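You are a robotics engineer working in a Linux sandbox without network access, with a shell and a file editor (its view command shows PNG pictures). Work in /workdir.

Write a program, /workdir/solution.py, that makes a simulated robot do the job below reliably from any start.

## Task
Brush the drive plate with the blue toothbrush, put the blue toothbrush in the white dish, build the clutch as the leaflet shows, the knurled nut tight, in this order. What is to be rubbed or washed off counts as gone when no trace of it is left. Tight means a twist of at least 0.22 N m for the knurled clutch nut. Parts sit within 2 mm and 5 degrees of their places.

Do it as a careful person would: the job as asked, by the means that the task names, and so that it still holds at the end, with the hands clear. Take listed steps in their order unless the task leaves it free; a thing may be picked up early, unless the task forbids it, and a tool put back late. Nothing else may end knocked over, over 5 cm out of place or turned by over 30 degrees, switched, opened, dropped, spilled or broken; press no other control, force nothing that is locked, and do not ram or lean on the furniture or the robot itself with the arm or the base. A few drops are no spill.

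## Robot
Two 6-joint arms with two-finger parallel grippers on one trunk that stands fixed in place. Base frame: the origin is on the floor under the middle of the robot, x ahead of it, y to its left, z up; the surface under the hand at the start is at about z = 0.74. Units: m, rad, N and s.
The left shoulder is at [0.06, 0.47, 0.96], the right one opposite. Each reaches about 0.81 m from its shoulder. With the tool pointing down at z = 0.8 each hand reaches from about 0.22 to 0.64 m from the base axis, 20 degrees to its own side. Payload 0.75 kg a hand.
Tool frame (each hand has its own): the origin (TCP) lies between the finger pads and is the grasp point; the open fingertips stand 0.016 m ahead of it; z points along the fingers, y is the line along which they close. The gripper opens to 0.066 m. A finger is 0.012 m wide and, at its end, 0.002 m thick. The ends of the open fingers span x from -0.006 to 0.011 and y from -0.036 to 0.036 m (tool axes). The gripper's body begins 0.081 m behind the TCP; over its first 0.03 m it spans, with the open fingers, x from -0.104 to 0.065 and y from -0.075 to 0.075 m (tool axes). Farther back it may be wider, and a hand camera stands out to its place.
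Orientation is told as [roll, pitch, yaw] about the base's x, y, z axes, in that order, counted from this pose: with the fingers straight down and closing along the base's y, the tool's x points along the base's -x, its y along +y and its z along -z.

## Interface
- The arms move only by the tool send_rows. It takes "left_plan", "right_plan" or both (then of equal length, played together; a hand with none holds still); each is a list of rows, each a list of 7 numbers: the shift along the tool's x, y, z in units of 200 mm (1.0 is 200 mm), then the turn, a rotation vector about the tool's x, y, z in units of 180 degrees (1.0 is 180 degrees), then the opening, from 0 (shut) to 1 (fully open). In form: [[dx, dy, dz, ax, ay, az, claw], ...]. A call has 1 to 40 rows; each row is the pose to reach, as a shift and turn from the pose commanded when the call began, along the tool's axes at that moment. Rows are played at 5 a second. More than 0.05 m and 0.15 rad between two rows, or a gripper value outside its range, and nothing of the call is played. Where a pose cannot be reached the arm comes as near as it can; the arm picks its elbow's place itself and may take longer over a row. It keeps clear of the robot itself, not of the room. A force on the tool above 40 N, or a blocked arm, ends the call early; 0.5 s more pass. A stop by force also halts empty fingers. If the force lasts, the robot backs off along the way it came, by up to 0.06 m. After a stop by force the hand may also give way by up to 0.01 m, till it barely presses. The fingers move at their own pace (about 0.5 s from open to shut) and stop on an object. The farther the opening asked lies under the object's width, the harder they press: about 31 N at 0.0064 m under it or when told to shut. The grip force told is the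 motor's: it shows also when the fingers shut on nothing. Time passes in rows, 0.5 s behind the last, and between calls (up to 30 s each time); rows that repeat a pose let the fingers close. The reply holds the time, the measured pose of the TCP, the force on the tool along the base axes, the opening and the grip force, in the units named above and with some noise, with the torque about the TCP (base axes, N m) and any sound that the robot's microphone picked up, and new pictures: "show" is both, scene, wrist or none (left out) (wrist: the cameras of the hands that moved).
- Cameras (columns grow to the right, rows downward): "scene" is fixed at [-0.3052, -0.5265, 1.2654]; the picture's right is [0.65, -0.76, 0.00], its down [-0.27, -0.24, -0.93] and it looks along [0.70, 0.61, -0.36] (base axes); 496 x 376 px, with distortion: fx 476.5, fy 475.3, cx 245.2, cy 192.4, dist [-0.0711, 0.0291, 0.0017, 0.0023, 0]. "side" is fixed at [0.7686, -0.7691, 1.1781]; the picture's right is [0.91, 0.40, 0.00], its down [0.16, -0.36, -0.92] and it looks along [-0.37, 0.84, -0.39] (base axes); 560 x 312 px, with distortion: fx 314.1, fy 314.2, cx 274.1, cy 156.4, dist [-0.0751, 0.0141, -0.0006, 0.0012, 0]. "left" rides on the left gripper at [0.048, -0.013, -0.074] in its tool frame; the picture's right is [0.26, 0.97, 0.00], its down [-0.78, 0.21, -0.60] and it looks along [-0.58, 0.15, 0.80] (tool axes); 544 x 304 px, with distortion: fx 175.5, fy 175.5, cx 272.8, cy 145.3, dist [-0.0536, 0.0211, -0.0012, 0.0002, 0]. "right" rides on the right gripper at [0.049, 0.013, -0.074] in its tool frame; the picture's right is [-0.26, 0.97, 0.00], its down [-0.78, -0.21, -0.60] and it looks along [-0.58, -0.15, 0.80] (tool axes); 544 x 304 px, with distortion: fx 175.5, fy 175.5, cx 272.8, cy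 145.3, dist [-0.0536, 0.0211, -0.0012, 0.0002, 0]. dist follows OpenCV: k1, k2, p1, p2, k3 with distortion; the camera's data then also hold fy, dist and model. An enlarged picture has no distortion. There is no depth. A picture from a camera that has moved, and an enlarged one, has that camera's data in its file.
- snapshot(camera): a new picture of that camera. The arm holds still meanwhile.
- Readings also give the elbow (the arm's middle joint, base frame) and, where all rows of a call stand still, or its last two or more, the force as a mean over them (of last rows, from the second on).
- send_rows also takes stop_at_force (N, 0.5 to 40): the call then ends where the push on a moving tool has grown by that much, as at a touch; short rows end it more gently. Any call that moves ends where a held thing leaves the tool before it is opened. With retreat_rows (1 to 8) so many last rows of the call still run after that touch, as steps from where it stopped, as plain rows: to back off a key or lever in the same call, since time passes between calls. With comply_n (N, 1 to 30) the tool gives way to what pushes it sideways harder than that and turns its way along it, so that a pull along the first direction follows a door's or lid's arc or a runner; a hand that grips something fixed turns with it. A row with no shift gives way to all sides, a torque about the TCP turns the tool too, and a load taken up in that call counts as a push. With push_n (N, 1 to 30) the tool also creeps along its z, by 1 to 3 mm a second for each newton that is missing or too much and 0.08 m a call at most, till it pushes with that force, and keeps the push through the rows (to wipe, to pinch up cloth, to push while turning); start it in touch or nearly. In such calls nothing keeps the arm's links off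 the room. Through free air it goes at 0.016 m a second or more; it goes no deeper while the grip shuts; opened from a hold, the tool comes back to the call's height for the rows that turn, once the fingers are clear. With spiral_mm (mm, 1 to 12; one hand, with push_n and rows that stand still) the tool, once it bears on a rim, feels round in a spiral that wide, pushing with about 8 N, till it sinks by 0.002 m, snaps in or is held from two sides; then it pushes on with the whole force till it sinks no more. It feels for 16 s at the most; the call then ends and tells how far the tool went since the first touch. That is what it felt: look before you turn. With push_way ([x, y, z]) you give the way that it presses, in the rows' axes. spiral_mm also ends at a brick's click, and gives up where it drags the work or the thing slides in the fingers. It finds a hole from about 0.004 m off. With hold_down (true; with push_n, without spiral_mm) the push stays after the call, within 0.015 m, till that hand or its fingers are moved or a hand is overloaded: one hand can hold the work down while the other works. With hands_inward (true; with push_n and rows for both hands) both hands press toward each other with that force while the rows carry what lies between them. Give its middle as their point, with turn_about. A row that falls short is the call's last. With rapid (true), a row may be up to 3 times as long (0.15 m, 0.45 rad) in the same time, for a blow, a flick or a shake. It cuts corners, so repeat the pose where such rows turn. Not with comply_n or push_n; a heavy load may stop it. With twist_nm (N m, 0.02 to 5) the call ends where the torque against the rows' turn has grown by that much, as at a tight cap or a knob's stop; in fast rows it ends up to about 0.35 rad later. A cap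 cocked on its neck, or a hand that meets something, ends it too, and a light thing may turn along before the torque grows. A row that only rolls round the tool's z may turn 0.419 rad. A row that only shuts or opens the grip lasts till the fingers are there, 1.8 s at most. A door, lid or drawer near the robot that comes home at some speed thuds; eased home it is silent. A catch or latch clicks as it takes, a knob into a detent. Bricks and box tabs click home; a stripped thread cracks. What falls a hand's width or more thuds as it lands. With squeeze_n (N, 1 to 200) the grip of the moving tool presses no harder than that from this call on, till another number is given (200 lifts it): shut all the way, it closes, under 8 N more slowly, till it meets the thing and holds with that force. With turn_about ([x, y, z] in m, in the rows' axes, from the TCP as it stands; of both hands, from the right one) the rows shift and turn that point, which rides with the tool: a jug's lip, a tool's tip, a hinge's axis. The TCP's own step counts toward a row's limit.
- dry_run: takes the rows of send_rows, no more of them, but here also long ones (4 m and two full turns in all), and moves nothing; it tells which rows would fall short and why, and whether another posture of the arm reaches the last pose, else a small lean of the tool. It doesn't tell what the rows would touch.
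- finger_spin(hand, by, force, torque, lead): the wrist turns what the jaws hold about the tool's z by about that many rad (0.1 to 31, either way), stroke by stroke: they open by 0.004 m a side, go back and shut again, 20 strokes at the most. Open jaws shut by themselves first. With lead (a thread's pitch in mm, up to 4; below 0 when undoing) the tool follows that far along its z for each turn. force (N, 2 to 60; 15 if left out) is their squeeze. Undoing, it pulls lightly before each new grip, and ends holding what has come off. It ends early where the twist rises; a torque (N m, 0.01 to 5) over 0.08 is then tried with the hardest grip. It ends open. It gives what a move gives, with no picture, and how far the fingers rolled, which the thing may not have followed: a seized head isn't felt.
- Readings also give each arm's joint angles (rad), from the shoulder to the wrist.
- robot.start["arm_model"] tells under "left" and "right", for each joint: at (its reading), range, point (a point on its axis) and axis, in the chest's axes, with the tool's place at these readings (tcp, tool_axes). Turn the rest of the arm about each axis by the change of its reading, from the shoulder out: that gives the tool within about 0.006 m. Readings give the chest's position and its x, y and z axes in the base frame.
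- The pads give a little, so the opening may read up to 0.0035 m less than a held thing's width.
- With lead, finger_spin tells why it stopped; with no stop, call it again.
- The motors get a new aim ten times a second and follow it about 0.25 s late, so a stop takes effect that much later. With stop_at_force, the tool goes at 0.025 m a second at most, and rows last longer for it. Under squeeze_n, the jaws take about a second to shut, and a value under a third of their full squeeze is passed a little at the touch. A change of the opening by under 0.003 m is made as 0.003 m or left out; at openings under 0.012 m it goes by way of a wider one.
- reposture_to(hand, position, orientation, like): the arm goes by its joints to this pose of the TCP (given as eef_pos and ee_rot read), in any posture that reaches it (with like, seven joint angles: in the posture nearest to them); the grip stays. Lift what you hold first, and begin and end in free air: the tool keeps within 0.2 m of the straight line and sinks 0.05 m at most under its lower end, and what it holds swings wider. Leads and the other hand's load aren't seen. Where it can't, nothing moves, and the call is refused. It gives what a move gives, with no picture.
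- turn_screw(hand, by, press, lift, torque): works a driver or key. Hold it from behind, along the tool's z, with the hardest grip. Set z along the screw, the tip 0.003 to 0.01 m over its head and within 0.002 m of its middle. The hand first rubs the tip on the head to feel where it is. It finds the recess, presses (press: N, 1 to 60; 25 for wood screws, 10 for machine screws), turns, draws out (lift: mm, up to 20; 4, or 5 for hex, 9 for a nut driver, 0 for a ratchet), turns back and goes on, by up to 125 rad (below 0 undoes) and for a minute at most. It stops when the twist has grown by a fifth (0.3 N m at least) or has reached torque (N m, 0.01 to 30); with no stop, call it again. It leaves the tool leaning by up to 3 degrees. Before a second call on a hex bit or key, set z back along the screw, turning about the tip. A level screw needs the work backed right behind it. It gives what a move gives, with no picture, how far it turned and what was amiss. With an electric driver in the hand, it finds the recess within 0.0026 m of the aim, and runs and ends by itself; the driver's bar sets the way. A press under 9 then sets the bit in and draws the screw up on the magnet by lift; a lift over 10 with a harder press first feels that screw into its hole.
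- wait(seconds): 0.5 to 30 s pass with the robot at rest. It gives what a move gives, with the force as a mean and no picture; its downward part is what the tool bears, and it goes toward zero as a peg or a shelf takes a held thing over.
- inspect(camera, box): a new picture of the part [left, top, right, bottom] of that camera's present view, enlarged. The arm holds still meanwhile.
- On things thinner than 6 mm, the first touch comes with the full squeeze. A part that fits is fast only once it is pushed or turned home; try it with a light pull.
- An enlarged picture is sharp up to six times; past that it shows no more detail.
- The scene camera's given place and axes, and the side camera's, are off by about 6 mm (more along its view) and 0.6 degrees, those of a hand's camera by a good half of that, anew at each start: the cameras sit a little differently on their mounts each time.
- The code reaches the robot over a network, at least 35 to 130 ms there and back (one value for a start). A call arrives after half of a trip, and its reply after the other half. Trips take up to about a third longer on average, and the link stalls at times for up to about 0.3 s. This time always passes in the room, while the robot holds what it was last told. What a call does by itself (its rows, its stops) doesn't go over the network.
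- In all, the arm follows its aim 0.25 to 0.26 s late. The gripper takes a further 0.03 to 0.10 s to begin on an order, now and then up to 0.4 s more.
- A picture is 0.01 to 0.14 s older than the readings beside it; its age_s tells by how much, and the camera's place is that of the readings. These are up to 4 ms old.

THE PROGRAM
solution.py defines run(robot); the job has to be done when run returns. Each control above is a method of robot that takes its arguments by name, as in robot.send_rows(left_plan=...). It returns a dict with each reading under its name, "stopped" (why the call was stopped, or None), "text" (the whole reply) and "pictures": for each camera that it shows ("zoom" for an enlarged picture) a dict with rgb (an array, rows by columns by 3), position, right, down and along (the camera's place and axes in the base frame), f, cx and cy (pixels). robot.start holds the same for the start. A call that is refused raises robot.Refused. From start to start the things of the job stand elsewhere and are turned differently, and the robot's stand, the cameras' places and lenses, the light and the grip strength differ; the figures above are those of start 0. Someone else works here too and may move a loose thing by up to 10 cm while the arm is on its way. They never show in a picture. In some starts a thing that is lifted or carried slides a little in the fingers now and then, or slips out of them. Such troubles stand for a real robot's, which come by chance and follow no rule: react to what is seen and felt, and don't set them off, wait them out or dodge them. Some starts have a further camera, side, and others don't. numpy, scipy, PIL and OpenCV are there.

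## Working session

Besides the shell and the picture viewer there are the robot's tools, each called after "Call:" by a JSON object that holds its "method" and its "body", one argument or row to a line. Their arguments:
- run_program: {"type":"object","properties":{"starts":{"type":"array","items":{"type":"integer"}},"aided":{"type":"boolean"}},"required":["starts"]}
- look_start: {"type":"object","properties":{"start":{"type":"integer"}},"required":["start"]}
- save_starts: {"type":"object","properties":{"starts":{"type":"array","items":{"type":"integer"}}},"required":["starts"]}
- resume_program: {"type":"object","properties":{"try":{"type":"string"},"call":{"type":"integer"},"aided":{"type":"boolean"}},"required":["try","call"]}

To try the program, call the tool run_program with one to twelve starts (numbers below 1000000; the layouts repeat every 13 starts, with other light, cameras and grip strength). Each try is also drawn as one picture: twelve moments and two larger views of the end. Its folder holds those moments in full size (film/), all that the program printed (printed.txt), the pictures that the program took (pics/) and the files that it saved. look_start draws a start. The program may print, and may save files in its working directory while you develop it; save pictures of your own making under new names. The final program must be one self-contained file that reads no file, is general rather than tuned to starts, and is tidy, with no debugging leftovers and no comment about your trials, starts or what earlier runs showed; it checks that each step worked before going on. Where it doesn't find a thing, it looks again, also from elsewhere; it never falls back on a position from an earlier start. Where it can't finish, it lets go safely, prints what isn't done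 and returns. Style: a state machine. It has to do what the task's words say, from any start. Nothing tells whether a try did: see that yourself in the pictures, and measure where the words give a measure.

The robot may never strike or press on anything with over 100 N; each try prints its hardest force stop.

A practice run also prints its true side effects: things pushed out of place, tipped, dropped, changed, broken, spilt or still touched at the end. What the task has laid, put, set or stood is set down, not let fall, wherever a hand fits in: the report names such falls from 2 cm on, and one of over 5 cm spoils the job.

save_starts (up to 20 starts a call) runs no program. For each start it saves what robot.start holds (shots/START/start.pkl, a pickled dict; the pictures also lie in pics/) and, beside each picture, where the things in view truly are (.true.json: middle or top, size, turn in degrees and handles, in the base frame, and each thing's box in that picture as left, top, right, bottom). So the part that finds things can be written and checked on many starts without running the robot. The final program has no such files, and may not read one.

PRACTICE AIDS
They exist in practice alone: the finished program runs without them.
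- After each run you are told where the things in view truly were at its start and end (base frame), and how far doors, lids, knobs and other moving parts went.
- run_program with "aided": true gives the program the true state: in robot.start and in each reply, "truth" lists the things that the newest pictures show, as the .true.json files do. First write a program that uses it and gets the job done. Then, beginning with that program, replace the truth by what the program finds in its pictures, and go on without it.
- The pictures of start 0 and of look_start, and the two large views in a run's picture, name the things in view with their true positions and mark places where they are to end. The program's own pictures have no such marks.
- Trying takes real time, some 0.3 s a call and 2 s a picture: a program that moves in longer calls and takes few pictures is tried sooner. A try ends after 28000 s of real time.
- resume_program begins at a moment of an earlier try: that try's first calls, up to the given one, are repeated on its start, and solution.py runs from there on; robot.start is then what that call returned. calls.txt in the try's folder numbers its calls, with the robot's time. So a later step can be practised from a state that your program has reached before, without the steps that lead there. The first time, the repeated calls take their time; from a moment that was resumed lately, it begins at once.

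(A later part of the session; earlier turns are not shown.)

View /workdir/v/a.png

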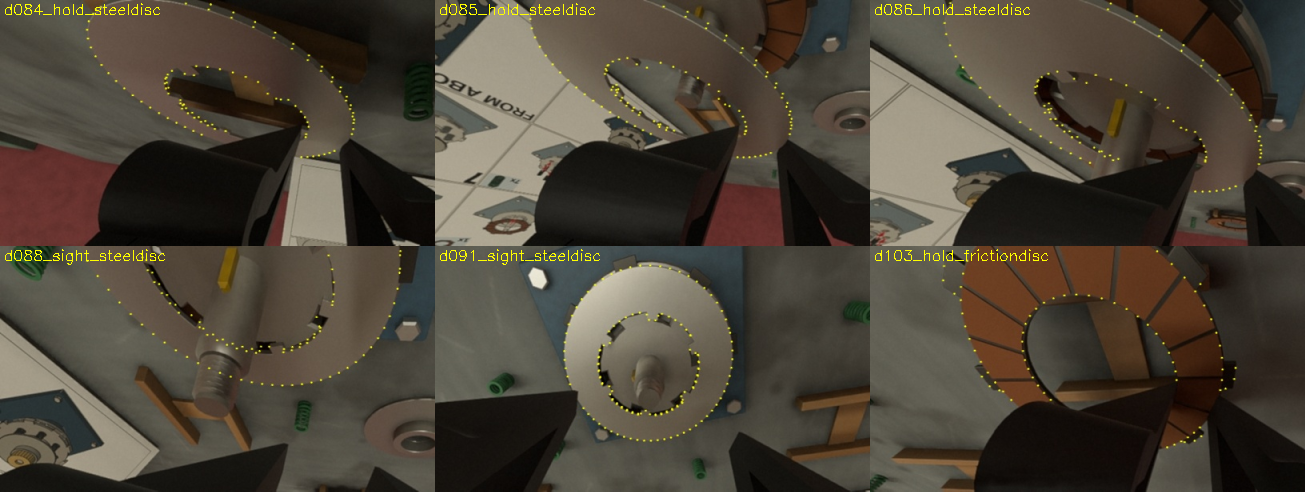

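```bash
cd /workdir && wc -l src/* exp/dev3.py && cat src/a_geom.py src/b_kin.py src/c_shape.py
```

```text
    93 src/a_geom.py
    50 src/b_kin.py
   100 src/c_shape.py
   193 src/d_parts.py
   173 src/e_view.py
    67 src/f_hand.py
   208 src/g_arm.py
   111 src/h_map.py
   137 src/i_a_world.py
   153 src/i_b_chart.py
   180 src/j_plan.py
   277 src/k_hand.py
   104 src/l_team.py
   437 src/m_job.py
    82 exp/dev3.py
  2365 total
"""Brush the drive plate, put the toothbrush in its dish and build the clutch.

The hands' cameras find the things by fitting their known shapes to the pictures, and the same
fits correct the arms' readings. The right hand brushes and the left hand builds. The class Job,
at the end of this file, is the state machine.
"""

from itertools import product

import cv2
import numpy as np
from scipy.spatial import cKDTree
from scipy.spatial.transform import Rotation

MM = 1e-3
DEG = np.pi / 180
UP = np.array([0.0, 0.0, 1.0])
FINGERS_DOWN = np.diag([-1.0, 1.0, -1.0])


# ----------------------------------------------------------------------------- poses

def rot(vector):
    return cv2.Rodrigues(np.asarray(vector, float))[0]


def rotvec(matrix):
    return Rotation.from_matrix(matrix[:3, :3]).as_rotvec()


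def pose(place=(0, 0, 0), axes=None):
    T = np.eye(4)
    T[:3, 3] = place
    if axes is not None:
        T[:3, :3] = axes
    return T


def flat(x, y, z, yaw=0.0):
    return pose((x, y, z), rot(UP * yaw))


def inv(T):
    return pose(-T[:3, :3].T @ T[:3, 3], T[:3, :3].T)


def move(T, points):
    return np.asarray(points) @ T[:3, :3].T + T[:3, 3]


def shifted(T, shift):
    return pose(T[:3, 3] + shift, T[:3, :3])


def nudge(step):
    """The pose that shifts by step[:3] and turns by step[3:]."""
    return pose(step[:3], rot(step[3:]))


def step_of(T):
    return np.r_[T[:3, 3], rotvec(T)]


def carry(T):
    """The matrix that takes a small step from the frame T to the frame that T is given in."""
    R = T[:3, :3]
    return np.block([[R, np.cross(T[:3, 3], R.T).T], [np.zeros((3, 3)), R]])


def yaw_of(T):
    return np.arctan2(T[1, 0], T[0, 0])


def tilt_of(T):
    return np.arccos(np.clip(abs(T[2, 2]), 0, 1))


def wrap(angle, period=2 * np.pi):
    return (angle + period / 2) % period - period / 2


def unit(v):
    return v / np.maximum(np.linalg.norm(v, axis=-1, keepdims=True), 1e-12)


def polar(radius, angle, z=0.0):
    radius, angle, z = np.broadcast_arrays(radius, angle, z)
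    return np.stack([radius * np.cos(angle), radius * np.sin(angle), z], -1)


def length(v):
    return float(np.linalg.norm(v))


# ----------------------------------------------------------------------------- kinematics

class Chain:
    """The joints of one arm, from the model that the robot gives of itself."""

    JOINTS = [0, 1, 3, 4, 5, 6]

    def __init__(self, model, chest):
        at = np.array(model["at"])[self.JOINTS]
        self.limits = np.array(model["range"])[self.JOINTS]
        self.axes = unit(np.array(model["axis"])[self.JOINTS])
        self.points = np.array(model["point"])[self.JOINTS] + chest
        self.tool = pose(np.array(model["tcp"]) + chest,
                         Rotation.from_matrix(np.array(model["tool_axes"]).T).as_matrix())
        self.tool, self.points, self.axes = self.forward(-at)
        self.shoulder = self.points[1]
        self.upper = self.points[2] - self.shoulder
        self.fore = length(self.points[4] - self.points[2])
        self.hand = length(self.tool[:3, 3] - self.points[4])

    def forward(self, q):
        """The tool's pose, and a point on and the axis of each joint."""
        T, points, axes = np.eye(4), [], []
        for angle, point, axis in zip(q, self.points, self.axes):
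            points.append(move(T, point))
            axes.append(T[:3, :3] @ axis)
            R = rot(axis * angle)
            T = T @ pose(point - R @ point, R)
        return T @ self.tool, np.array(points), np.array(axes)

    def stretch(self, T):
        """The wrist's distance from the shoulder."""
        return length(T[:3, 3] - self.hand * T[:3, 2] - self.shoulder)

    def inverse(self, T):
        """The joint angles for a pose, with the elbow up and the wrist bent down."""
        w = T[:3, 3] - self.hand * T[:3, 2] - self.shoulder
        a, b, d = length(self.upper), self.fore, length(w)
        bend = np.arccos(np.clip((d * d - a * a - b * b) / (2 * a * b), -1, 1))
        lean = np.arctan2(self.upper[0], self.upper[2])
        aim = np.arctan2(np.hypot(w[0], w[1]), w[2])
        swing = np.arctan2(w[1], w[0])
        pitch = aim - np.arctan2(b * np.sin(bend), a + b * np.cos(bend)) - lean
        forearm = rot(UP * swing) @ rot([0, pitch + bend + lean, 0])
        M = forearm.T @ T[:3, :3] @ self.tool[:3, :3].T
        q = np.array([swing, pitch, bend + lean, np.arctan2(M[1, 2], M[0, 2]),
                      np.arccos(np.clip(M[2, 2], -1, 1)), np.arctan2(M[2, 1], -M[2, 0])])
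        return q * np.sign(self.axes[np.arange(6), [2, 1, 1, 2, 1, 2]])


# ----------------------------------------------------------------------------- shapes

class Shape:
    """The edges and the solid bulk of a part. It is built in mm and used in m."""

    def __init__(self, period=0.0):
        self.period = period            # turn after which it looks the same; 0 if round
        self.rows = np.zeros((0, 11))   # point, tangent, side it is seen from, weight, plain side
        self.walls = []                 # radius, bottom, top: outlines that follow the eye
        self.solids = []                # bore, radius, bottom, top
        self.blocks = []                # lowest and highest corner

    def add(self, points, tangents, side=(0, 0, 0), weight=1.0, plain=0):
        points = np.asarray(points, float) * MM
        columns = [np.broadcast_to(c, points.shape) for c in (points, tangents, side)]
        columns.append(np.tile([weight, plain], (len(points), 1)))
        self.rows = np.r_[self.rows, np.hstack(columns)]

    def ring(self, radius, z, count, side=0, centre=(0, 0, 0), gaps=None, weight=1.0, plain=0):
        """A circle. side: +1 if seen only from outside, -1 if only from across its middle.
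        gaps: (number, first angle, width) of the stretches left out.
        plain: +1 if the picture is plain just outside of it, -1 if just inside."""
        angle = (np.arange(count) + 0.5) * 2 * np.pi / count
        if gaps:
            angle = angle[np.abs(wrap(angle - gaps[1], 2 * np.pi / gaps[0])) * radius > gaps[2] / 2]
        self.add(polar(radius, angle, z) + centre, polar(1, angle + np.pi / 2),
                 side * polar(1, angle), weight, plain)

    def line(self, start, end, count, side=(0, 0, 0), turns=(0.0,), weight=1.0, plain=0):
        start, end = np.array(start, float), np.array(end, float)
        points = start + np.outer((np.arange(count) + 0.5) / count, end - start)
        for turn in turns:
            R = rot(UP * turn)
            self.add(points @ R.T, R @ unit(end - start), R @ np.array(side, float), weight, plain)

    def body(self, bore, radius, bottom, top, wall=0):
        self.solids.append(np.array([bore, radius, bottom, top]) * MM)
        if wall:
            self.walls.append((radius * MM, bottom * MM, top * MM, wall))

    def block(self, low, high):
        self.blocks.append(np.array([low, high]) * MM)

    def distance(self, points):
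        """How far each point is from the bulk; below 0 inside."""
        radius, z = np.hypot(points[:, 0], points[:, 1]), points[:, 2]
        beyond = [np.c_[radius - outer, bore - radius if bore else -z, np.maximum(z - top, bottom - z)]
                  for bore, outer, bottom, top in self.solids]
        beyond = np.array(beyond + [np.maximum(low - points, points - high) for low, high in self.blocks])
        return np.min(np.linalg.norm(beyond.clip(0), axis=2) + beyond.max(2).clip(None, 0), 0)

    def hull(self):
        """Points on the rims and edges of the bulk, and on its axis."""
        rims = [np.vstack([polar(radius, spokes(16), z), UP * z])
                for _, radius, *levels in self.solids for z in levels]
        for low, high in self.blocks:
            ticks = [np.linspace(a, b, 2 + int((b - a) / 0.015)) for a, b in zip(low, high)]
            rims.append(np.stack(np.meshgrid(*ticks), -1).reshape(-1, 3))
        return np.vstack(rims)

    def edges(self, eye):
        """The edges' points, tangents, weights (0 where hidden from the eye) and plain sides."""
        rows = [self.rows]
        for radius, bottom, top, count in self.walls:
            across = np.arccos(min(1.0, radius / max(length(eye[:2]), 1e-6)))
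            steep = across < 0.3
            for sign in (-1, 1):
                z = bottom + (top - bottom) * (np.arange(count) + 0.5) / count
                wall = np.zeros((count, 11))
                wall[:, :3] = polar(radius, np.arctan2(eye[1], eye[0]) + sign * across, z)
                wall[:, 5], wall[:, 9] = 1.0, 0.0 if steep else 1.0
                rows.append(wall)
        rows = np.vstack(rows)
        points = rows[:, :3]
        shown = (np.sum((eye - points) * rows[:, 6:9], 1) >= 0) & ~self.hides(points, eye)
        return points, rows[:, 3:6], rows[:, 9] * shown, rows[:, 10]

    def hides(self, points, eye, grown=-0.25 * MM):
        """Whether the bulk stands between each point and the eye."""
        ray = eye - points
        ray[:, 2] = np.where(np.abs(ray[:, 2]) < 1e-9, 1e-9, ray[:, 2])
        nearest = -np.sum(points[:, :2] * ray[:, :2], 1) / (np.sum(ray[:, :2] ** 2, 1) + 1e-12)
        hidden = np.zeros(len(points), bool)

        def radius_at(t):
            return np.linalg.norm(points[:, :2] + t[:, None] * ray[:, :2], axis=1)

        for bore, radius, bottom, top in self.solids:
            a = (bottom - grown - points[:, 2]) / ray[:, 2]
            b = (top + grown - points[:, 2]) / ray[:, 2]
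            enter, leave = np.maximum(np.minimum(a, b), 0), np.minimum(np.maximum(a, b), 1)
            hidden |= ((enter < leave) & (radius_at(np.clip(nearest, enter, leave)) < radius + grown)
                       & (np.maximum(radius_at(enter), radius_at(leave)) > bore - grown))
        return hidden


def spokes(count, first=0.0):
    return first + np.arange(count) * 2 * np.pi / count
```

```bash
cd /workdir && cat src/d_parts.py src/e_view.py
```

```text
# ----------------------------------------------------------------------------- the parts

TABLE = 0.74
REST = 14 * MM                  # height of the wooden rests under the discs
KEY = -np.pi / 2                # where the jig's key points
FACE = 6.15 * MM                # height of the drive plate's face
HOLES = polar(38.04, spokes(7, -4.0 * DEG)) * MM        # the spring holes, from the keyway on


def jig_shape():
    s, sides, notches = Shape(2 * np.pi), spokes(4), spokes(6, KEY)
    s.line((69.15, -65, 10.2), (69.15, 65, 10.2), 24, (-1, 0, 0), sides)
    s.line((69.15, -65, 0), (69.15, 65, 0), 24, (1, 0, 0), sides)
    for side in sides:
        s.ring(5.25, 14.9, 12, -1, polar(83.35, side + np.pi / 4))
    s.ring(51.3, 45.8, 120, -1)
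    s.ring(51.3, 40.2, 120, 1)
    s.ring(29.55, 54.65, 90, -1, gaps=(6, KEY, 9.2))
    s.ring(29.55, 45.8, 90, 1, gaps=(6, KEY, 9.2))
    s.line((25.4, -3, 54.65), (25.4, 3, 54.65), 3, (-1, 0, 0), notches)
    for sign in (1, -1):
        s.line((25.9, 4.1 * sign, 53.65), (28.9, 4.1 * sign, 53.65), 2, (0, sign, 0), notches)
        s.line((29.25, 4.1 * sign, 46.8), (29.25, 4.1 * sign, 52.6), 3, (1, 0, 0), notches)
        s.line((1.6 * sign, -10, 55.6), (1.6 * sign, -10, 66), 4)
    s.ring(7.85, 54.65, 20, 1)
    s.ring(4.95, 102.5, 20)
    s.block((-70, -70, 0), (70, 70, 15))
    s.body(0, 23.2, 10, 40.2)
    s.body(0, 51.3, 40.2, 45.8)
    s.body(0, 29.1, 45.8, 54.65)
    s.body(0, 7.85, 54.65, 88.5, 10)
    s.body(0, 5.85, 88.5, 102.5, 4)
    return s


def friction_shape():
    s, tabs = Shape(np.pi / 4), spokes(8)
    s.ring(49.45, 3.45, 128)
    s.ring(30.8, 3.45, 96)
    s.line((54.45, -5, 2.6), (54.45, 5, 2.6), 4, (-1, 0, 0), tabs)
    for sign in (1, -1):
        s.line((50.5, 5.95 * sign, 2.6), (54, 5.95 * sign, 2.6), 2, (0, -sign, 0), tabs)
    s.body(30.8, 49.45, 0, 3.45)
    return s


def steel_shape():
    s, teeth = Shape(np.pi / 3), spokes(6)
    s.ring(50, 2.05, 128)
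    s.ring(50, 0.5, 128, 1)
    s.ring(30.35, 2.05, 96, gaps=(6, 0, 8.2))
    s.ring(30.35, 0.5, 96, -1, gaps=(6, 0, 8.2))
    s.line((26.65, -2.6, 2.05), (26.65, 2.6, 2.05), 3, turns=teeth)
    for sign in (1, -1):
        s.line((27.1, 3.1 * sign, 2.05), (29.6, 3.1 * sign, 2.05), 2, (0, -sign, 0), teeth)
    s.body(30.35, 50, 0.5, 2.05)
    return s


def plate_shape():
    s, tabs = Shape(2 * np.pi), spokes(8, 16.3 * DEG)
    s.ring(56.85, 6.15, 128, gaps=(8, tabs[0], 17), plain=1)
    s.line((61.2, -5.9, 6.95), (61.2, 5.9, 6.95), 4, (-1, 0, 0), tabs)
    s.line((55.2, -5.9, 6.95), (55.2, 5.9, 6.95), 4, turns=tabs, plain=1)
    for sign in (1, -1):
        s.line((56.2, 6.9 * sign, 6.95), (60.7, 6.9 * sign, 6.95), 3, (0, -sign, 0), tabs)
    for hole in HOLES:
        s.ring(6.2, 6.15, 20, 0, hole / MM, plain=-1)
    s.ring(2.45, 6.15, 12, 0, polar(49.8, 176.3 * DEG), plain=-1)
    s.ring(9.8, 34.25, 30, gaps=(1, 0, 7), plain=-1)
    s.body(9.8, 14.2, 6.15, 34.25)
    s.body(9.8, 56.85, 3, 6.15)
    s.body(9.8, 19, 6.15, 8)
    return s


def cover_shape():
    s = Shape()
    s.ring(46.55, 3.0, 128, -1)
    s.ring(46.55, 0.85, 128, 1)
    s.ring(20.6, 12.8, 64)
    s.ring(20.6, 3.0, 64, 1)
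    s.ring(14.2, 12.8, 48)
    s.body(14.2, 46.55, 0.85, 3.0)
    s.body(14.2, 20.6, 3.0, 12.8, 3)
    return s


def nut_shape():
    s = Shape()
    s.ring(17.5, 14.5, 80, weight=0.5)
    s.ring(17.5, 0.5, 80, 1, weight=0.5)
    s.ring(6.2, 14.5, 40)
    s.body(6.2, 17.5, 0.5, 14.5, 6)
    return s


def spring_shape():
    s = Shape()
    s.ring(5.72, 22.1, 40, -1)
    s.ring(5.72, 0.5, 40, 1)
    s.ring(3.85, 22.1, 30)
    s.body(3.85, 5.76, 0.5, 22.1, 12)
    return s


def brush_shape():
    """The brush as it lies on its rest: the head toward +x, the bristles down."""
    s = Shape(2 * np.pi)
    side = [(-95, 0), (-93.5, 4), (-88, 6.8), (-60, 6.7), (-20, 5.7), (-3, 5.8), (28, 3.1), (39, 3.1),
            (51, 6.2), (84, 5.9), (92.5, 3.6), (95, 0)]
    for (a, u), (b, v) in zip(side, side[1:]):
        for sign in (1, -1):
            s.line((a, u * sign, 20 - 0.022 * a), (b, v * sign, 20 - 0.022 * b), 2 + int((b - a) / 3))
    s.block((-95, -7, 16), (45, 7, 26))
    s.block((45, -6, 4.5), (89, 6, 20))
    s.block((89, -4, 14), (95, 4, 19))
    return s


def brush_rest_shape():
    s = Shape(np.pi)
    for x in (-42.5, 42.5):
        for sign in (1, -1):
            s.line((x + 4.8 * sign, -20, 16), (x + 4.8 * sign, 20, 16), 10)
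            s.line((x - 4, 20 * sign, 16), (x + 4, 20 * sign, 16), 3)
    s.block((-48, -20, 0), (48, 20, 16))
    return s


def disc_rest_shape():
    s, both = Shape(np.pi), spokes(2)
    for y in (24, 32):
        s.line((-50, y, 14), (50, y, 14), 40, turns=both)
    s.line((50, 24, 14), (50, 32, 14), 4, turns=both)
    s.line((10, -22, 4), (10, 22, 4), 18, turns=both)
    s.block((-50, 24, 0), (50, 32, 14))
    s.block((-50, -32, 0), (50, -24, 14))
    s.block((-10, -24, 0), (10, 24, 4))
    return s


def dish_shape():
    s, both = Shape(np.pi), spokes(2)
    s.line((-108, 50, 19), (108, 50, 19), 60, turns=both)
    s.line((120, -38, 19), (120, 38, 19), 24, turns=both)
    s.block((-120, -50, 0), (120, 50, 4))
    for sign in (1, -1):
        s.block((-120, 47.5 * sign - 2.5, 0), (120, 47.5 * sign + 2.5, 20))
        s.block((117.5 * sign - 2.5, -50, 0), (117.5 * sign + 2.5, 50, 20))
    return s


def leaflet_shape():
    """The board, from the middle of its lower edge."""
    s = Shape(2 * np.pi)
    s.block((0, -215, 0), (15, 215, 300))
    return s


def clutch_shape():
    """The room that the finished clutch takes up on the jig."""
    s = Shape()
    for radius, top in ((61, 60), (47, 81), (21, 91)):
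        s.body(0, radius, 45, top)
    return s


class Kind:
    """A sort of thing: its shape, how many the job has, and the upright cylinder that holds it."""

    def __init__(self, name, shape, count=1):
        self.name, self.shape, self.count, self.points = name, shape, count, shape.hull()
        self.radius = np.linalg.norm(self.points[:, :2], axis=1).max()
        self.height = self.points[:, 2].max()


JIG = Kind("jig", jig_shape())
FRICTION = Kind("friction disc", friction_shape(), 2)
STEEL = Kind("steel disc", steel_shape())
PLATE = Kind("drive plate", plate_shape())
COVER = Kind("spring cover", cover_shape())
NUT = Kind("knurled nut", nut_shape())
SPRING = Kind("spring", spring_shape(), 7)
BRUSH = Kind("toothbrush", brush_shape())
BRUSH_REST = Kind("brush rest", brush_rest_shape())
DISC_REST = Kind("disc rest", disc_rest_shape(), 3)
DISH = Kind("dish", dish_shape())
LEAFLET = Kind("leaflet", leaflet_shape())
CLUTCH = Kind("clutch", clutch_shape())
DISCS = (FRICTION, STEEL)
LANDMARKS = (JIG, PLATE, FRICTION, STEEL, COVER)        # large and sharp enough to calibrate on

# ----------------------------------------------------------------------------- pictures

class View:
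    """An enlarged (pinhole) picture. Poses of things are given in its camera's frame."""

    def __init__(self, picture):
        self.rgb = picture["rgb"]
        self.f, self.centre = picture["f"], np.array([picture["cx"], picture["cy"]])
        axes = np.column_stack([picture["right"], picture["down"], picture["along"]])
        self.told = pose(picture["position"], Rotation.from_matrix(axes).as_matrix())
        self.size = np.array(self.rgb.shape[1::-1])
        self.smooth = cv2.GaussianBlur(np.sqrt(self.rgb.astype(np.float32) + 4) * 8, (0, 0), 0.7)
        self.free = np.ones(self.rgb.shape[:2], np.uint8)
        self._slopes = {}

    def pixels(self, points):
        return self.centre + self.f * points[..., :2] / np.maximum(points[..., 2:], 1e-4)

    def rays(self, pixels):
        pixels = np.asarray(pixels, float)
        return np.concatenate([(pixels - self.centre) / self.f, np.ones_like(pixels[..., :1])], -1)

    def open_at(self, pixels, border=3):
        inside = np.all((pixels > border) & (pixels < self.size - 1 - border), -1)
        index = np.clip(np.round(pixels), 0, self.size - 1).astype(int)
        return inside & (self.free[index[..., 1], index[..., 0]] > 0)

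    def sample(self, pixels, image=None):
        pixels = pixels.astype(np.float32)
        return cv2.remap(self.smooth if image is None else image, pixels[..., 0], pixels[..., 1],
                         cv2.INTER_LINEAR, borderMode=cv2.BORDER_REPLICATE)

    def outline(self, shape, T, others=()):
        """The visible edge points of a shape: points, pixels, normals, weights, plain sides."""
        points, tangents, weight, plain = shape.edges(inv(T)[:3, 3])
        points, tangents = move(T, points), tangents @ T[:3, :3].T
        pixels = self.pixels(points)
        along = self.pixels(points + 1e-4 * tangents) - pixels
        seen = np.linalg.norm(along, axis=1) * points[:, 2] / (self.f * 1e-4)
        weight = weight * self.open_at(pixels) * np.minimum(1, 1.5 * seen) * (points[:, 2] > 0.02)
        for other, place in others:
            back = inv(place)
            weight = weight * ~other.hides(move(back, points), back[:3, 3], 0.4 * MM)
        return points, pixels, unit(along)[:, ::-1] * [-1, 1], weight, plain

    def edges_across(self, pixels, normals, plain, reach):
        """Offsets along the normals at which the picture has an edge, and their strengths."""
        offsets = np.arange(-reach - 6.5, reach + 6.6, 0.5)
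        tangents = normals[:, ::-1] * [1, -1]
        line = pixels[:, None] + offsets[:, None] * normals[:, None]
        profile = sum(self.sample(line + side * tangents[:, None]) for side in (-2, -1, 0, 1, 2)) / 5
        slope = np.linalg.norm(profile[:, 3:] - profile[:, :-3], axis=2) / 1.5
        before, here, after = slope[:, 10:-12], slope[:, 11:-11], slope[:, 12:-10]
        peak = (here > before) & (here >= after)
        fine = 0.25 * (before - after) / np.minimum(before - 2 * here + after, -1e-6)
        mean = cv2.blur(slope, (7, 1))
        beside = np.where(plain[:, None] > 0, mean[:, 19:-3], mean[:, 3:-19]) * np.abs(plain[:, None])
        return (offsets[12:-13] + 0.25 + np.clip(fine, -0.3, 0.3),
                peak * here ** 2 / (here ** 2 + EDGE_SLOPE ** 2 + (5 * beside) ** 2))

    def slopes(self, blur):
        """For each of eight directions, how strongly an edge runs across it near each pixel."""
        if blur not in self._slopes:
            image = cv2.GaussianBlur(self.smooth, (0, 0), 0.7)
            gx, gy = (cv2.Sobel(image, cv2.CV_32F, *d) / 8 for d in ((1, 0), (0, 1)))
            total = np.sum(gx * gx + gy * gy, 2)
            maps = []
            for angle in np.arange(8) * np.pi / 8:
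                across = np.sum((gx * np.cos(angle) + gy * np.sin(angle)) ** 2, 2)
                strength = (2 * across - total).clip(0) / (total + EDGE_SLOPE ** 2)
                strength = np.where(self.free > 0, strength, 0.15).astype(np.float32)
                maps.append(cv2.GaussianBlur(strength, (0, 0), blur)
                            - 0.6 * cv2.GaussianBlur(strength, (0, 0), 4 * blur + 4))
            self._slopes[blur] = np.array(maps)
        return self._slopes[blur]

    def match(self, shape, T, reach, others=(), blur=1.0):
        """The best score of the shape's outline within reach pixels, and the pose there."""
        _, pixels, normals, weight, _ = self.outline(shape, T, others)
        use = weight > 0
        if use.sum() < 6:
            return -1.0, T
        reach = int(reach)
        maps = np.pad(self.slopes(blur), ((0, 0), (reach, reach), (reach, reach)))
        bins = np.round(np.arctan2(normals[:, 1], normals[:, 0]) * 8 / np.pi).astype(int) % 8
        score = np.zeros((2 * reach + 1, 2 * reach + 1), np.float32)
        for (u, v), k, w in zip(np.round(pixels[use]).astype(int), bins[use], weight[use]):
            score += w * maps[k, v:v + 2 * reach + 1, u:u + 2 * reach + 1]
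        v, u = np.unravel_index(np.argmax(score), score.shape)
        middle = np.average(pixels[use], 0, weight[use])
        old, new = unit(self.rays(middle)), unit(self.rays(middle + [u - reach, v - reach]))
        return float(score[v, u] / weight.sum()), pose(axes=rot(np.cross(old, new))) @ T


EDGE_SLOPE = 3.0


class Fit:
    """A fitted pose, with the share of the outline found and the information it carries."""

    def __init__(self, T, share, count, information):
        self.T, self.share, self.count, self.information = T, share, count, information


def refine(shape, T, sights, spread, reach=6.0, anchor=None):
    """Fit the pose T of a shape to its edges in one or more pictures.

    sights: (view, pose of T's frame in that camera, [(hiding shape, pose in T's frame)]).
    spread: how far the pose may lie from the anchor, along and about the shape's own axes.
    """
    anchor = T if anchor is None else anchor
    prior = np.diag(1 / np.square(spread)) if np.ndim(spread) == 1 else np.linalg.inv(spread)
    widths = [w for w in (reach / 2, reach / 3) if w > 1.6] + [1.6, 1.0, 0.7]
    share = count = 0.0
    information = np.zeros((6, 6))
    for width in widths:
        found = []
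        for view, frame, others in sights:
            placed = frame @ T
            points, pixels, normals, weight, plain = view.outline(
                shape, placed, [(s, frame @ P) for s, P in others])
            use = weight > 0
            if not use.any():
                continue
            points, normals = points[use], normals[use]
            push = np.c_[normals, -np.sum(normals * points[:, :2], 1) / points[:, 2]]
            push = (push * view.f / points[:, 2:]) @ placed[:3, :3]
            jacobian = np.c_[push, np.cross(move(inv(placed), points), push)]
            found.append((jacobian, weight[use],
                          *view.edges_across(pixels[use], normals, plain[use], np.ceil(2.5 * width))))
        if not found:
            return Fit(T, 0.0, 0.0, information)
        jacobian, weight, offsets, strength = (np.concatenate(part) for part in zip(*found))
        step, away = np.zeros(6), step_of(inv(anchor) @ T)
        for _ in range(6):
            miss = offsets - (jacobian @ step)[:, None]
            belief = strength * np.exp(-0.5 * (miss / width) ** 2)
            total = belief.sum(1)
            trust = weight * total / (total + 0.15) / (2 * width) ** 2
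            target = np.sum(belief * offsets, 1) / (total + 1e-9)
            information = jacobian.T @ (jacobian * trust[:, None])
            step = np.linalg.solve(information + prior, jacobian.T @ (trust * target) - prior @ away)
        T = T @ nudge(step)
        near = np.max(strength * (np.abs(miss) < 1.0), 1) > 0.3
        count = float(weight @ near)
        share = count / weight.sum()
    return Fit(T, share, count, information)



def locate(view, shape, T, spread, others=()):
    """Seek a shape round the pose T, as far as the covariance `spread` allows, and fit it."""
    doubt = np.sqrt(np.diag(spread))
    reach = min(110, 3 + 3 * doubt[:2].max() * view.f / T[2, 3])
    span = min(3 * doubt[5], shape.period / 2)
    scales = (0.94, 0.97, 1, 1.03, 1.06) if doubt[2] > 3 * MM else (1,)

    def turns(step):
        return np.linspace(-span, span, 1 + 2 * int(np.ceil(span / step - 0.5))) if span > step / 2 else [0.0]

    def best(poses, reach):
        return max((view.match(shape, P, reach, others, 1.2) for P in poses), key=lambda found: found[0])

    score, found = best((pose(T[:3, 3] * scale, T[:3, :3]) @ flat(0, 0, 0, turn)
                         for scale in scales for turn in turns(max(span / 4, 4 * DEG))), reach)
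    if span > 10 * DEG:
        middle = found @ flat(0, 0, 0, -yaw_of(inv(T) @ found))
        score, found = best((middle @ flat(0, 0, 0, turn) for turn in turns(2.5 * DEG)), 5)
    anchor = T @ flat(0, 0, 0, yaw_of(inv(T) @ found) if span > 10 * DEG else 0)
    fit = refine(shape, found, [(view, np.eye(4), others)], spread, 6, anchor)
    fit.score = score
    return fit
```

```bash
cd /workdir && cat src/f_hand.py src/g_arm.py src/h_map.py
```

```text
# ----------------------------------------------------------------------------- the hand

OPENING = 66 * MM
TIP = np.array([3.2, 0.0, 16.0]) * MM       # middle of the fingertips' ends, in the tool frame


def finger_corners(width, side):
    """Corners of a finger's front part: four at the tip, then four farther back."""
    corners = np.array([[-1.8, -0.1, 16], [8.2, -0.1, 16], [8.2, 1.57, 16], [-1.8, 1.57, 16],
                        [-14.8, 3.5, -21.5], [15.7, 3.5, -21.5], [15.7, 18.7, -21.5],
                        [-14.8, 18.7, -21.5]]) * MM
    return (corners + [0, width / 2, 0]) * [1, side, 1]


def finger_points(width):
    """Points all over both fingers, those of the tips first."""
    corners = np.array([finger_corners(width, side) for side in (1, -1)]).reshape(2, 2, 4, 3)
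    corners = np.concatenate([corners, (corners + np.roll(corners, 1, 2)) / 2], 2)
    tip, back = corners[:, 0].reshape(-1, 3), corners[:, 1].reshape(-1, 3)
    return np.vstack([tip + t * (back - tip) for t in (0, 0.15, 0.3, 0.45, 0.6, 0.75, 0.9, 1.05, 1.2, 1.4, 1.7)])


def body_points():
    """Points on the front of the gripper's body and of its camera."""
    front = [(x, y, -81) for x in np.linspace(-104, 65, 10) for y in np.linspace(-75, 75, 9)]
    back = [(x, y, -111) for x in (-104, 65) for y in np.linspace(-75, 75, 9)]
    camera = [(x, y, z) for x, z in ((35, -78), (62, -60)) for y in np.linspace(-35, 35, 5)]
    return np.array(front + back + camera) * MM


BODY = body_points()


def leaning(heading, tilt):
    """The tool's axes when the fingers point down and, by the tilt, toward the heading."""
    return rot(UP * heading) @ rot([0, -tilt, 0]) @ FINGERS_DOWN


def finger_shape(width, mount):
    """The outline of both fingers as their camera sees it."""
    shape = Shape(2 * np.pi)
    for side in (1, -1):
        corners = finger_corners(width, side)
        seen = move(inv(mount), corners)
        hull = cv2.convexHull((seen[:, :2] / seen[:, 2:]).astype(np.float32), returnPoints=False)
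        for a, b in zip(hull.ravel(), np.roll(hull.ravel(), -1)):
            if min(a, b) < 4:
                shape.line(corners[a] / MM, corners[b] / MM, 8 if max(a, b) < 4 else 24, plain=0)
    return shape


def mask(view, points):
    """Strike the hull of some points out of a picture."""
    hull = cv2.convexHull(np.round(view.pixels(points[points[:, 2] > 4 * MM])).astype(np.int32))
    cv2.fillConvexPoly(view.free, hull, 0)


def mask_fingers(view, width, mount, margin=1.0 * MM):
    """Strike the fingers out of a picture from their camera."""
    for side in (1, -1):
        corners = finger_corners(width, side)
        back = corners[4:] + 0.9 * (corners[4:] - corners[:4]) + [0, side * 8 * MM, 0]
        mask(view, move(inv(mount), np.r_[corners, back]))
    size = 2 * int(margin * view.f / 0.1 + 1.5) + 1
    view.free = cv2.erode(view.free, cv2.getStructuringElement(cv2.MORPH_ELLIPSE, (size, size)))


# ----------------------------------------------------------------------------- the arms

class Arm:
    """One arm: its readings, the errors found in them, and its moves.

    Poses are true ones. `errors` holds the joints' offsets (6), the base's shift and
    tilt (5) and the camera's place on its mount (6).
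    """

    ERROR_SPREAD = np.r_[np.array([1.2, 1, 1, 4, 1.5, 4]) * DEG, np.array([3, 3, 4]) * MM,
                         np.full(2, 0.3 * DEG), np.full(3, 3 * MM), np.full(3, 0.4 * DEG)]
    PLAY = np.array([0.09, 0.72, 0.36, 0.08, 0.15, 0.1]) * DEG    # lag of each joint by friction
    SAG = np.array([0, -0.5, 0.05, 0, -0.18, 0]) * DEG            # and by the arm's weight
    RUN_UP = np.array([0.2, 0.3, 0.4, 0.5, 0.5, 0.5]) * DEG
    STRETCH = 0.594

    def __init__(self, robot, name):
        self.robot, self.name = robot, name
        start = robot.start
        self.chain = Chain(start["arm_model"][name], np.array(start["chest position"]).round(2))
        self.lens = start["pictures"][name]
        self.read(start)
        self.told_mount = inv(self.told) @ View(self.lens).told
        self.errors = np.zeros(len(self.ERROR_SPREAD))
        self.claw = min(1.0, self.width / OPENING + 0.01)
        self.lag = np.c_[self.SAG, self.PLAY]           # per joint: steady part, part by direction
        self.lag_doubt = np.array([np.diag([0.5 * DEG, 0.25 * p]) ** 2 for p in self.PLAY])
        self.side = np.zeros(6)                         # which way each joint last went
        self.aim, self.goal = self.told, self.q

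    def read(self, reply):
        axes = Rotation.from_euler("xyz", reply[self.name + "_ee_rot"]).as_matrix() @ FINGERS_DOWN
        self.told = pose(reply[self.name + "_eef_pos"], axes)
        self.q = self.chain.inverse(self.told)
        self.width = reply[self.name + "_width"]
        self.force = np.array(reply[self.name + "_wrist_force"])
        self.torque = np.array(reply[self.name + "_torque"])
        self.reply = reply

    def says(self, words):
        return words in self.reply["text"]

    # -- the calibrated model

    @property
    def base(self):
        foot = self.chain.shoulder
        return pose(foot) @ nudge(np.r_[self.errors[6:11], 0]) @ pose(-foot)

    @property
    def mount(self):
        return self.told_mount @ nudge(self.errors[11:])

    def tool_at(self, q):
        return self.base @ self.chain.forward(q + self.errors[:6])[0]

    @property
    def tool(self):
        return self.tool_at(self.q)

    def joints_for(self, T):
        return self.chain.inverse(inv(self.base) @ T) - self.errors[:6]

    def camera_at(self, q):
        """The camera's pose, and its twist about the origin per joint angle and per error."""
        T, points, axes = self.chain.forward(q + self.errors[:6])
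        camera = self.base @ T @ self.mount
        by_joint = np.c_[np.cross(points, axes), axes].T
        by_base = carry(pose(self.chain.shoulder))[:, :5]
        return camera, by_joint, np.c_[by_joint, by_base, carry(camera)]

    def strain(self, T):
        """How awkward a pose is for the arm; infinite if it is out of reach."""
        told = inv(self.base) @ T
        stretch = self.chain.stretch(told)
        if not 0.17 < stretch < self.STRETCH:
            return np.inf
        q = self.chain.inverse(told) - self.errors[:6]
        low, high = self.chain.limits.T
        if np.any((q < low + 0.1) | (q > high - 0.1)) or q[4] < 0.3 or abs(q[3]) > 1.7:
            return np.inf
        return (max(0, (stretch - 0.56) / 0.034) ** 2 + max(0, (0.8 - q[4]) / 0.4) ** 2
                + 0.5 * q[3] ** 2 + 0.1 * q[5] ** 2)

    # -- moves

    def send(self, route, learn=None, **options):
        """Play joint angles as rows, each led by the lag that its joints will have."""
        aims, last, pace = [], self.aim, 3 if options.get("rapid") else 1
        for q in route:
            self.side = np.clip(self.side + (q - self.goal) / (0.06 * DEG), -1, 1)
            self.goal = q
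            aim = self.chain.forward(q + self.lag[:, 0] + self.lag[:, 1] * self.side)[0]
            step = step_of(inv(last) @ aim)
            count = 1 + int(max(length(step[:3]) / 0.048, length(step[3:]) / 0.145) / pace)
            aims += [last @ nudge(step * (k + 1) / count) for k in range(count)]
            last = aim
        rows = []
        for aim in aims:
            step = step_of(inv(self.aim) @ aim)
            rows.append([*(step[:3] / 0.2).tolist(), *(step[3:] / np.pi).tolist(), self.claw])
            if len(rows) == 40 or length(step[3:]) > 2.5 or aim is aims[-1]:
                self.read(self.robot.send_rows(**{self.name + "_plan": rows}, **options))
                self.aim, rows = aim, []
                if self.reply["stopped"] or self.says("commanded pose is now") or self.says("out of reach"):
                    self.resume()
                    return False
        if learn is not None:
            self.learn(learn)
        return True

    def resume(self):
        """Take up from the readings after the robot has moved the arm by itself."""
        self.side, self.goal, self.aim = np.zeros(6), self.q, self.told
        self.lag_doubt[:, 0, 0] += (0.3 * self.PLAY) ** 2

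    def learn(self, travel):
        """Correct the joints' lags by how far they came to rest from their goal."""
        for j, miss in enumerate(self.goal - self.q):
            doubt, h = self.lag_doubt[j], np.array([1.0, self.side[j]])
            doubt[0, 0] += (0.1 * DEG) ** 2 * (0.5 + 10 * travel)
            gain = doubt @ h / (h @ doubt @ h + (0.13 * DEG) ** 2)
            self.lag[j] += gain * np.clip(miss, -2 * DEG, 2 * DEG)
            doubt -= np.outer(gain, h @ doubt)
        self.lag[:, 1] = np.clip(self.lag[:, 1], 0.3 * self.PLAY, 2 * self.PLAY)

    def line(self, T, step, start=None):
        """Joint angles along a straight line of the tool."""
        start = self.tool_at(self.goal) if start is None else start
        shift, turn = T[:3, 3] - start[:3, 3], rotvec(T @ inv(start))
        count = int(np.ceil(max(length(shift) / step, length(turn) / 0.13, 1)))
        return [self.joints_for(pose(start[:3, 3] + shift * t, rot(turn * t) @ start[:3, :3]))
                for t in np.arange(1, count + 1) / count]

    def sweep(self, q):
        """Joint angles along a straight line of the joints."""
        change = q - self.goal
        count = int(np.ceil(max(np.abs(change) @ [0.65, 0.65, 0.4, 0.2, 0.2, 0] / 0.035,
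                                length(change) / 0.12, 1)))
        return list(self.goal + np.outer(np.arange(1, count + 1) / count, change))

    def slide(self, T, step, **options):
        route = self.line(T, step)
        return self.send(route + route[-1:], **options)

    def stroke(self, T, height, free=False):
        """Come down on a pose from above. The joints stick, so each takes a run-up and arrives
        from a known side. A stroke that touches nothing teaches how far they lag."""
        top = shifted(T, UP * height)
        down, first = self.line(T, 4 * MM, top), self.joints_for(top)
        start = first - np.where(down[-1] >= first, 1, -1) * self.RUN_UP
        route = self.line(top, 8 * MM)[:-1] + [start, start, first] + down + down[-1:]
        return self.send(route, learn=0.1 if free else None)

    def miss(self, T, point=TIP):
        """By what a point of the hand is off from where it would be at this pose."""
        return move(self.tool, point) - move(T, point)

    def poise(self, T, point=TIP, within=0.7 * MM):
        """Repeat strokes in free air until they end close to the pose."""
        for _ in range(4):
            if not self.stroke(T, 9 * MM, free=True):
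                return False
            if length(self.miss(T, point)) < within:
                break
        return True

    def ease(self):
        """Take the strain off the shoulder, which would else creep on or keep pressing."""
        self.side[1] = 0.0
        self.goal = np.r_[self.goal[0], self.q[1], self.goal[2:]]

    def raised(self, T, lift):
        """The pose that much higher, drawn in as far as the arm's reach demands."""
        inward = unit(np.r_[(self.chain.shoulder - T[:3, 3])[:2], 0])
        for pull in np.arange(0, 0.2, 0.003):
            high = shifted(T, UP * lift + inward * pull)
            if self.chain.stretch(inv(self.base) @ high) < self.STRETCH + 3 * MM:
                break
        return high

    def grip(self, width, rows=4, **options):
        self.claw = float(np.clip(width / OPENING, 0, 1))
        return self.send([self.goal] * rows, **options)

    def bearing(self, point):
        """The direction from the shoulder to a point."""
        return np.arctan2(*(point - self.chain.shoulder)[1::-1])

    # -- pictures

    def look(self, points=None, margin=0.1, zoom=6.0):
        """A picture from the hand's camera, enlarged round points given in the camera's frame."""
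        size = np.array(self.lens["rgb"].shape[1::-1], float)
        low, span = np.zeros(2), size
        if points is not None:
            xy = points[:, :2] / np.maximum(points[:, 2:], 0.02)
            square = np.minimum(np.sum(xy ** 2, 1, keepdims=True), 3)
            xy *= 1 + self.lens["dist"][0] * square + self.lens["dist"][1] * square ** 2
            pixels = np.clip(xy * self.lens["f"] + [self.lens["cx"], self.lens["cy"]], 0, size)
            span = size * np.clip(np.max(np.ptp(pixels, axis=0) / size) * (1 + margin), 1 / zoom, 1)
            low = np.clip((pixels.min(0) + pixels.max(0) - span) / 2, 0, size - span)
        box = [int(v) for v in np.round(np.r_[low, low + span])]
        view = View(self.robot.inspect(camera=self.name, box=box)["pictures"]["zoom"])
        view.q = self.chain.inverse(view.told @ inv(self.told_mount))
        return view



# ----------------------------------------------------------------------------- self-calibration

class Spot:
    """Where a part lies flat and at rest: x, y and yaw are found, z is known."""

    def __init__(self, T, z):
        self.place, self.z = np.array([T[0, 3], T[1, 3], yaw_of(T)]), z

    @property
    def T(self):
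        return flat(self.place[0], self.place[1], self.z, self.place[2])


class Calibration:
    """Finds an arm's errors and the parts' places together, from all that its camera has seen."""

    JOINT_NOISE = np.array([0.03, 0.03, 0.04, 0.1, 0.1, 0.1]) * DEG

    def __init__(self, arm):
        self.arm, self.spots, self.sightings = arm, [], []
        self.count = len(arm.errors)
        self.weight, self.mean = np.diag(arm.ERROR_SPREAD ** -2), np.zeros(self.count)
        self.solve()

    def columns(self, spot):
        return self.count + 3 * self.spots.index(spot) + np.arange(3)

    def add_mount(self, fit):
        """Take in a fit of the fingers, which gives the tool's pose in the camera."""
        back = carry(inv(fit.T))
        information = loosened(back.T @ fit.information @ back, scatter(0.1 * MM, 0.1 * DEG))
        weight = self.weight[11:, 11:]
        measured = step_of(inv(self.arm.told_mount) @ inv(fit.T))
        self.mean[11:] = np.linalg.solve(weight + information, weight @ self.mean[11:] + information @ measured)
        weight += information
        self.solve()

    def noise(self, by_joint, camera, T):
        """The scatter of a part's pose, in its own frame, that no calibration takes away."""
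        by_joint = carry(inv(T)) @ by_joint * self.JOINT_NOISE
        depth = np.r_[(inv(T) @ camera)[:3, 3] * 0.003, 0, 0, 0]
        return by_joint @ by_joint.T + np.outer(depth, depth) + scatter(0.15 * MM, 0.1 * DEG)

    def doubt(self, view, T, spot=None):
        """The covariance, in its own frame, of a part's pose as foretold for a picture."""
        camera, by_joint, by_error = self.arm.camera_at(view.q)
        jacobian, columns = -carry(inv(T)) @ by_error, np.arange(self.count)
        if spot in self.spots:
            jacobian, columns = np.c_[jacobian, self.by_place(T)], np.r_[columns, self.columns(spot)]
        return (jacobian @ self.covariance[np.ix_(columns, columns)] @ jacobian.T
                + self.noise(by_joint, camera, T))

    @staticmethod
    def by_place(T):
        jacobian = np.zeros((6, 3))
        jacobian[:3, :2], jacobian[5, 2] = T[:2, :3].T, 1.0
        return jacobian

    def add(self, view, spot, fit):
        if spot not in self.spots:
            self.spots.append(spot)
        camera, by_joint, _ = self.arm.camera_at(view.q)
        self.sightings.append((view.q, spot, fit.T, loosened(fit.information, self.noise(by_joint, camera, spot.T))))
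        self.solve()

    def swing(self, angle):
        """Turn all about the arm's first joint, which an arm cannot tell from its own pictures."""
        foot = self.arm.chain.shoulder
        turn = pose(foot, rot(UP * angle)) @ pose(-foot)
        for errors in (self.arm.errors, self.mean):
            errors[0] += angle * np.sign(self.arm.chain.axes[0, 2])
        for spot in self.spots:
            spot.place = Spot(turn @ spot.T, spot.z).place
        self.solve()
        return turn

    def solve(self):
        arm, own = self.arm, np.arange(self.count)
        size = self.count + 3 * len(self.spots)
        for _ in range(5):
            normal, pull = np.eye(size) * 25.0, np.zeros(size)
            normal[np.ix_(own, own)] += self.weight
            pull[own] += self.weight @ (self.mean - arm.errors)
            for q, spot, seen, information in self.sightings:
                camera, _, by_error = arm.camera_at(q)
                T = spot.T
                miss = step_of(inv(camera @ seen) @ T)
                jacobian = np.c_[-carry(inv(T)) @ by_error, self.by_place(T)]
                weighted = jacobian.T @ information / np.sqrt(1 + miss @ information @ miss / 16)
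                columns = np.r_[own, self.columns(spot)]
                normal[np.ix_(columns, columns)] += weighted @ jacobian
                pull[columns] -= weighted @ miss
            self.covariance = np.linalg.inv(normal)
            step = self.covariance @ pull
            arm.errors += step[own]
            for spot in self.spots:
                spot.place += step[self.columns(spot)]
            if np.abs(step).max() < 3e-4:
                break


def scatter(shift, turn):
    """The covariance of a pose that is in doubt by this much along and about its axes."""
    return np.diag(np.r_[np.broadcast_to(shift, 3), np.broadcast_to(turn, 3)] ** 2)


def loosened(information, noise):
    """The information that is left when noise with this covariance is added."""
    return information @ np.linalg.inv(np.eye(6) + noise @ information)
```

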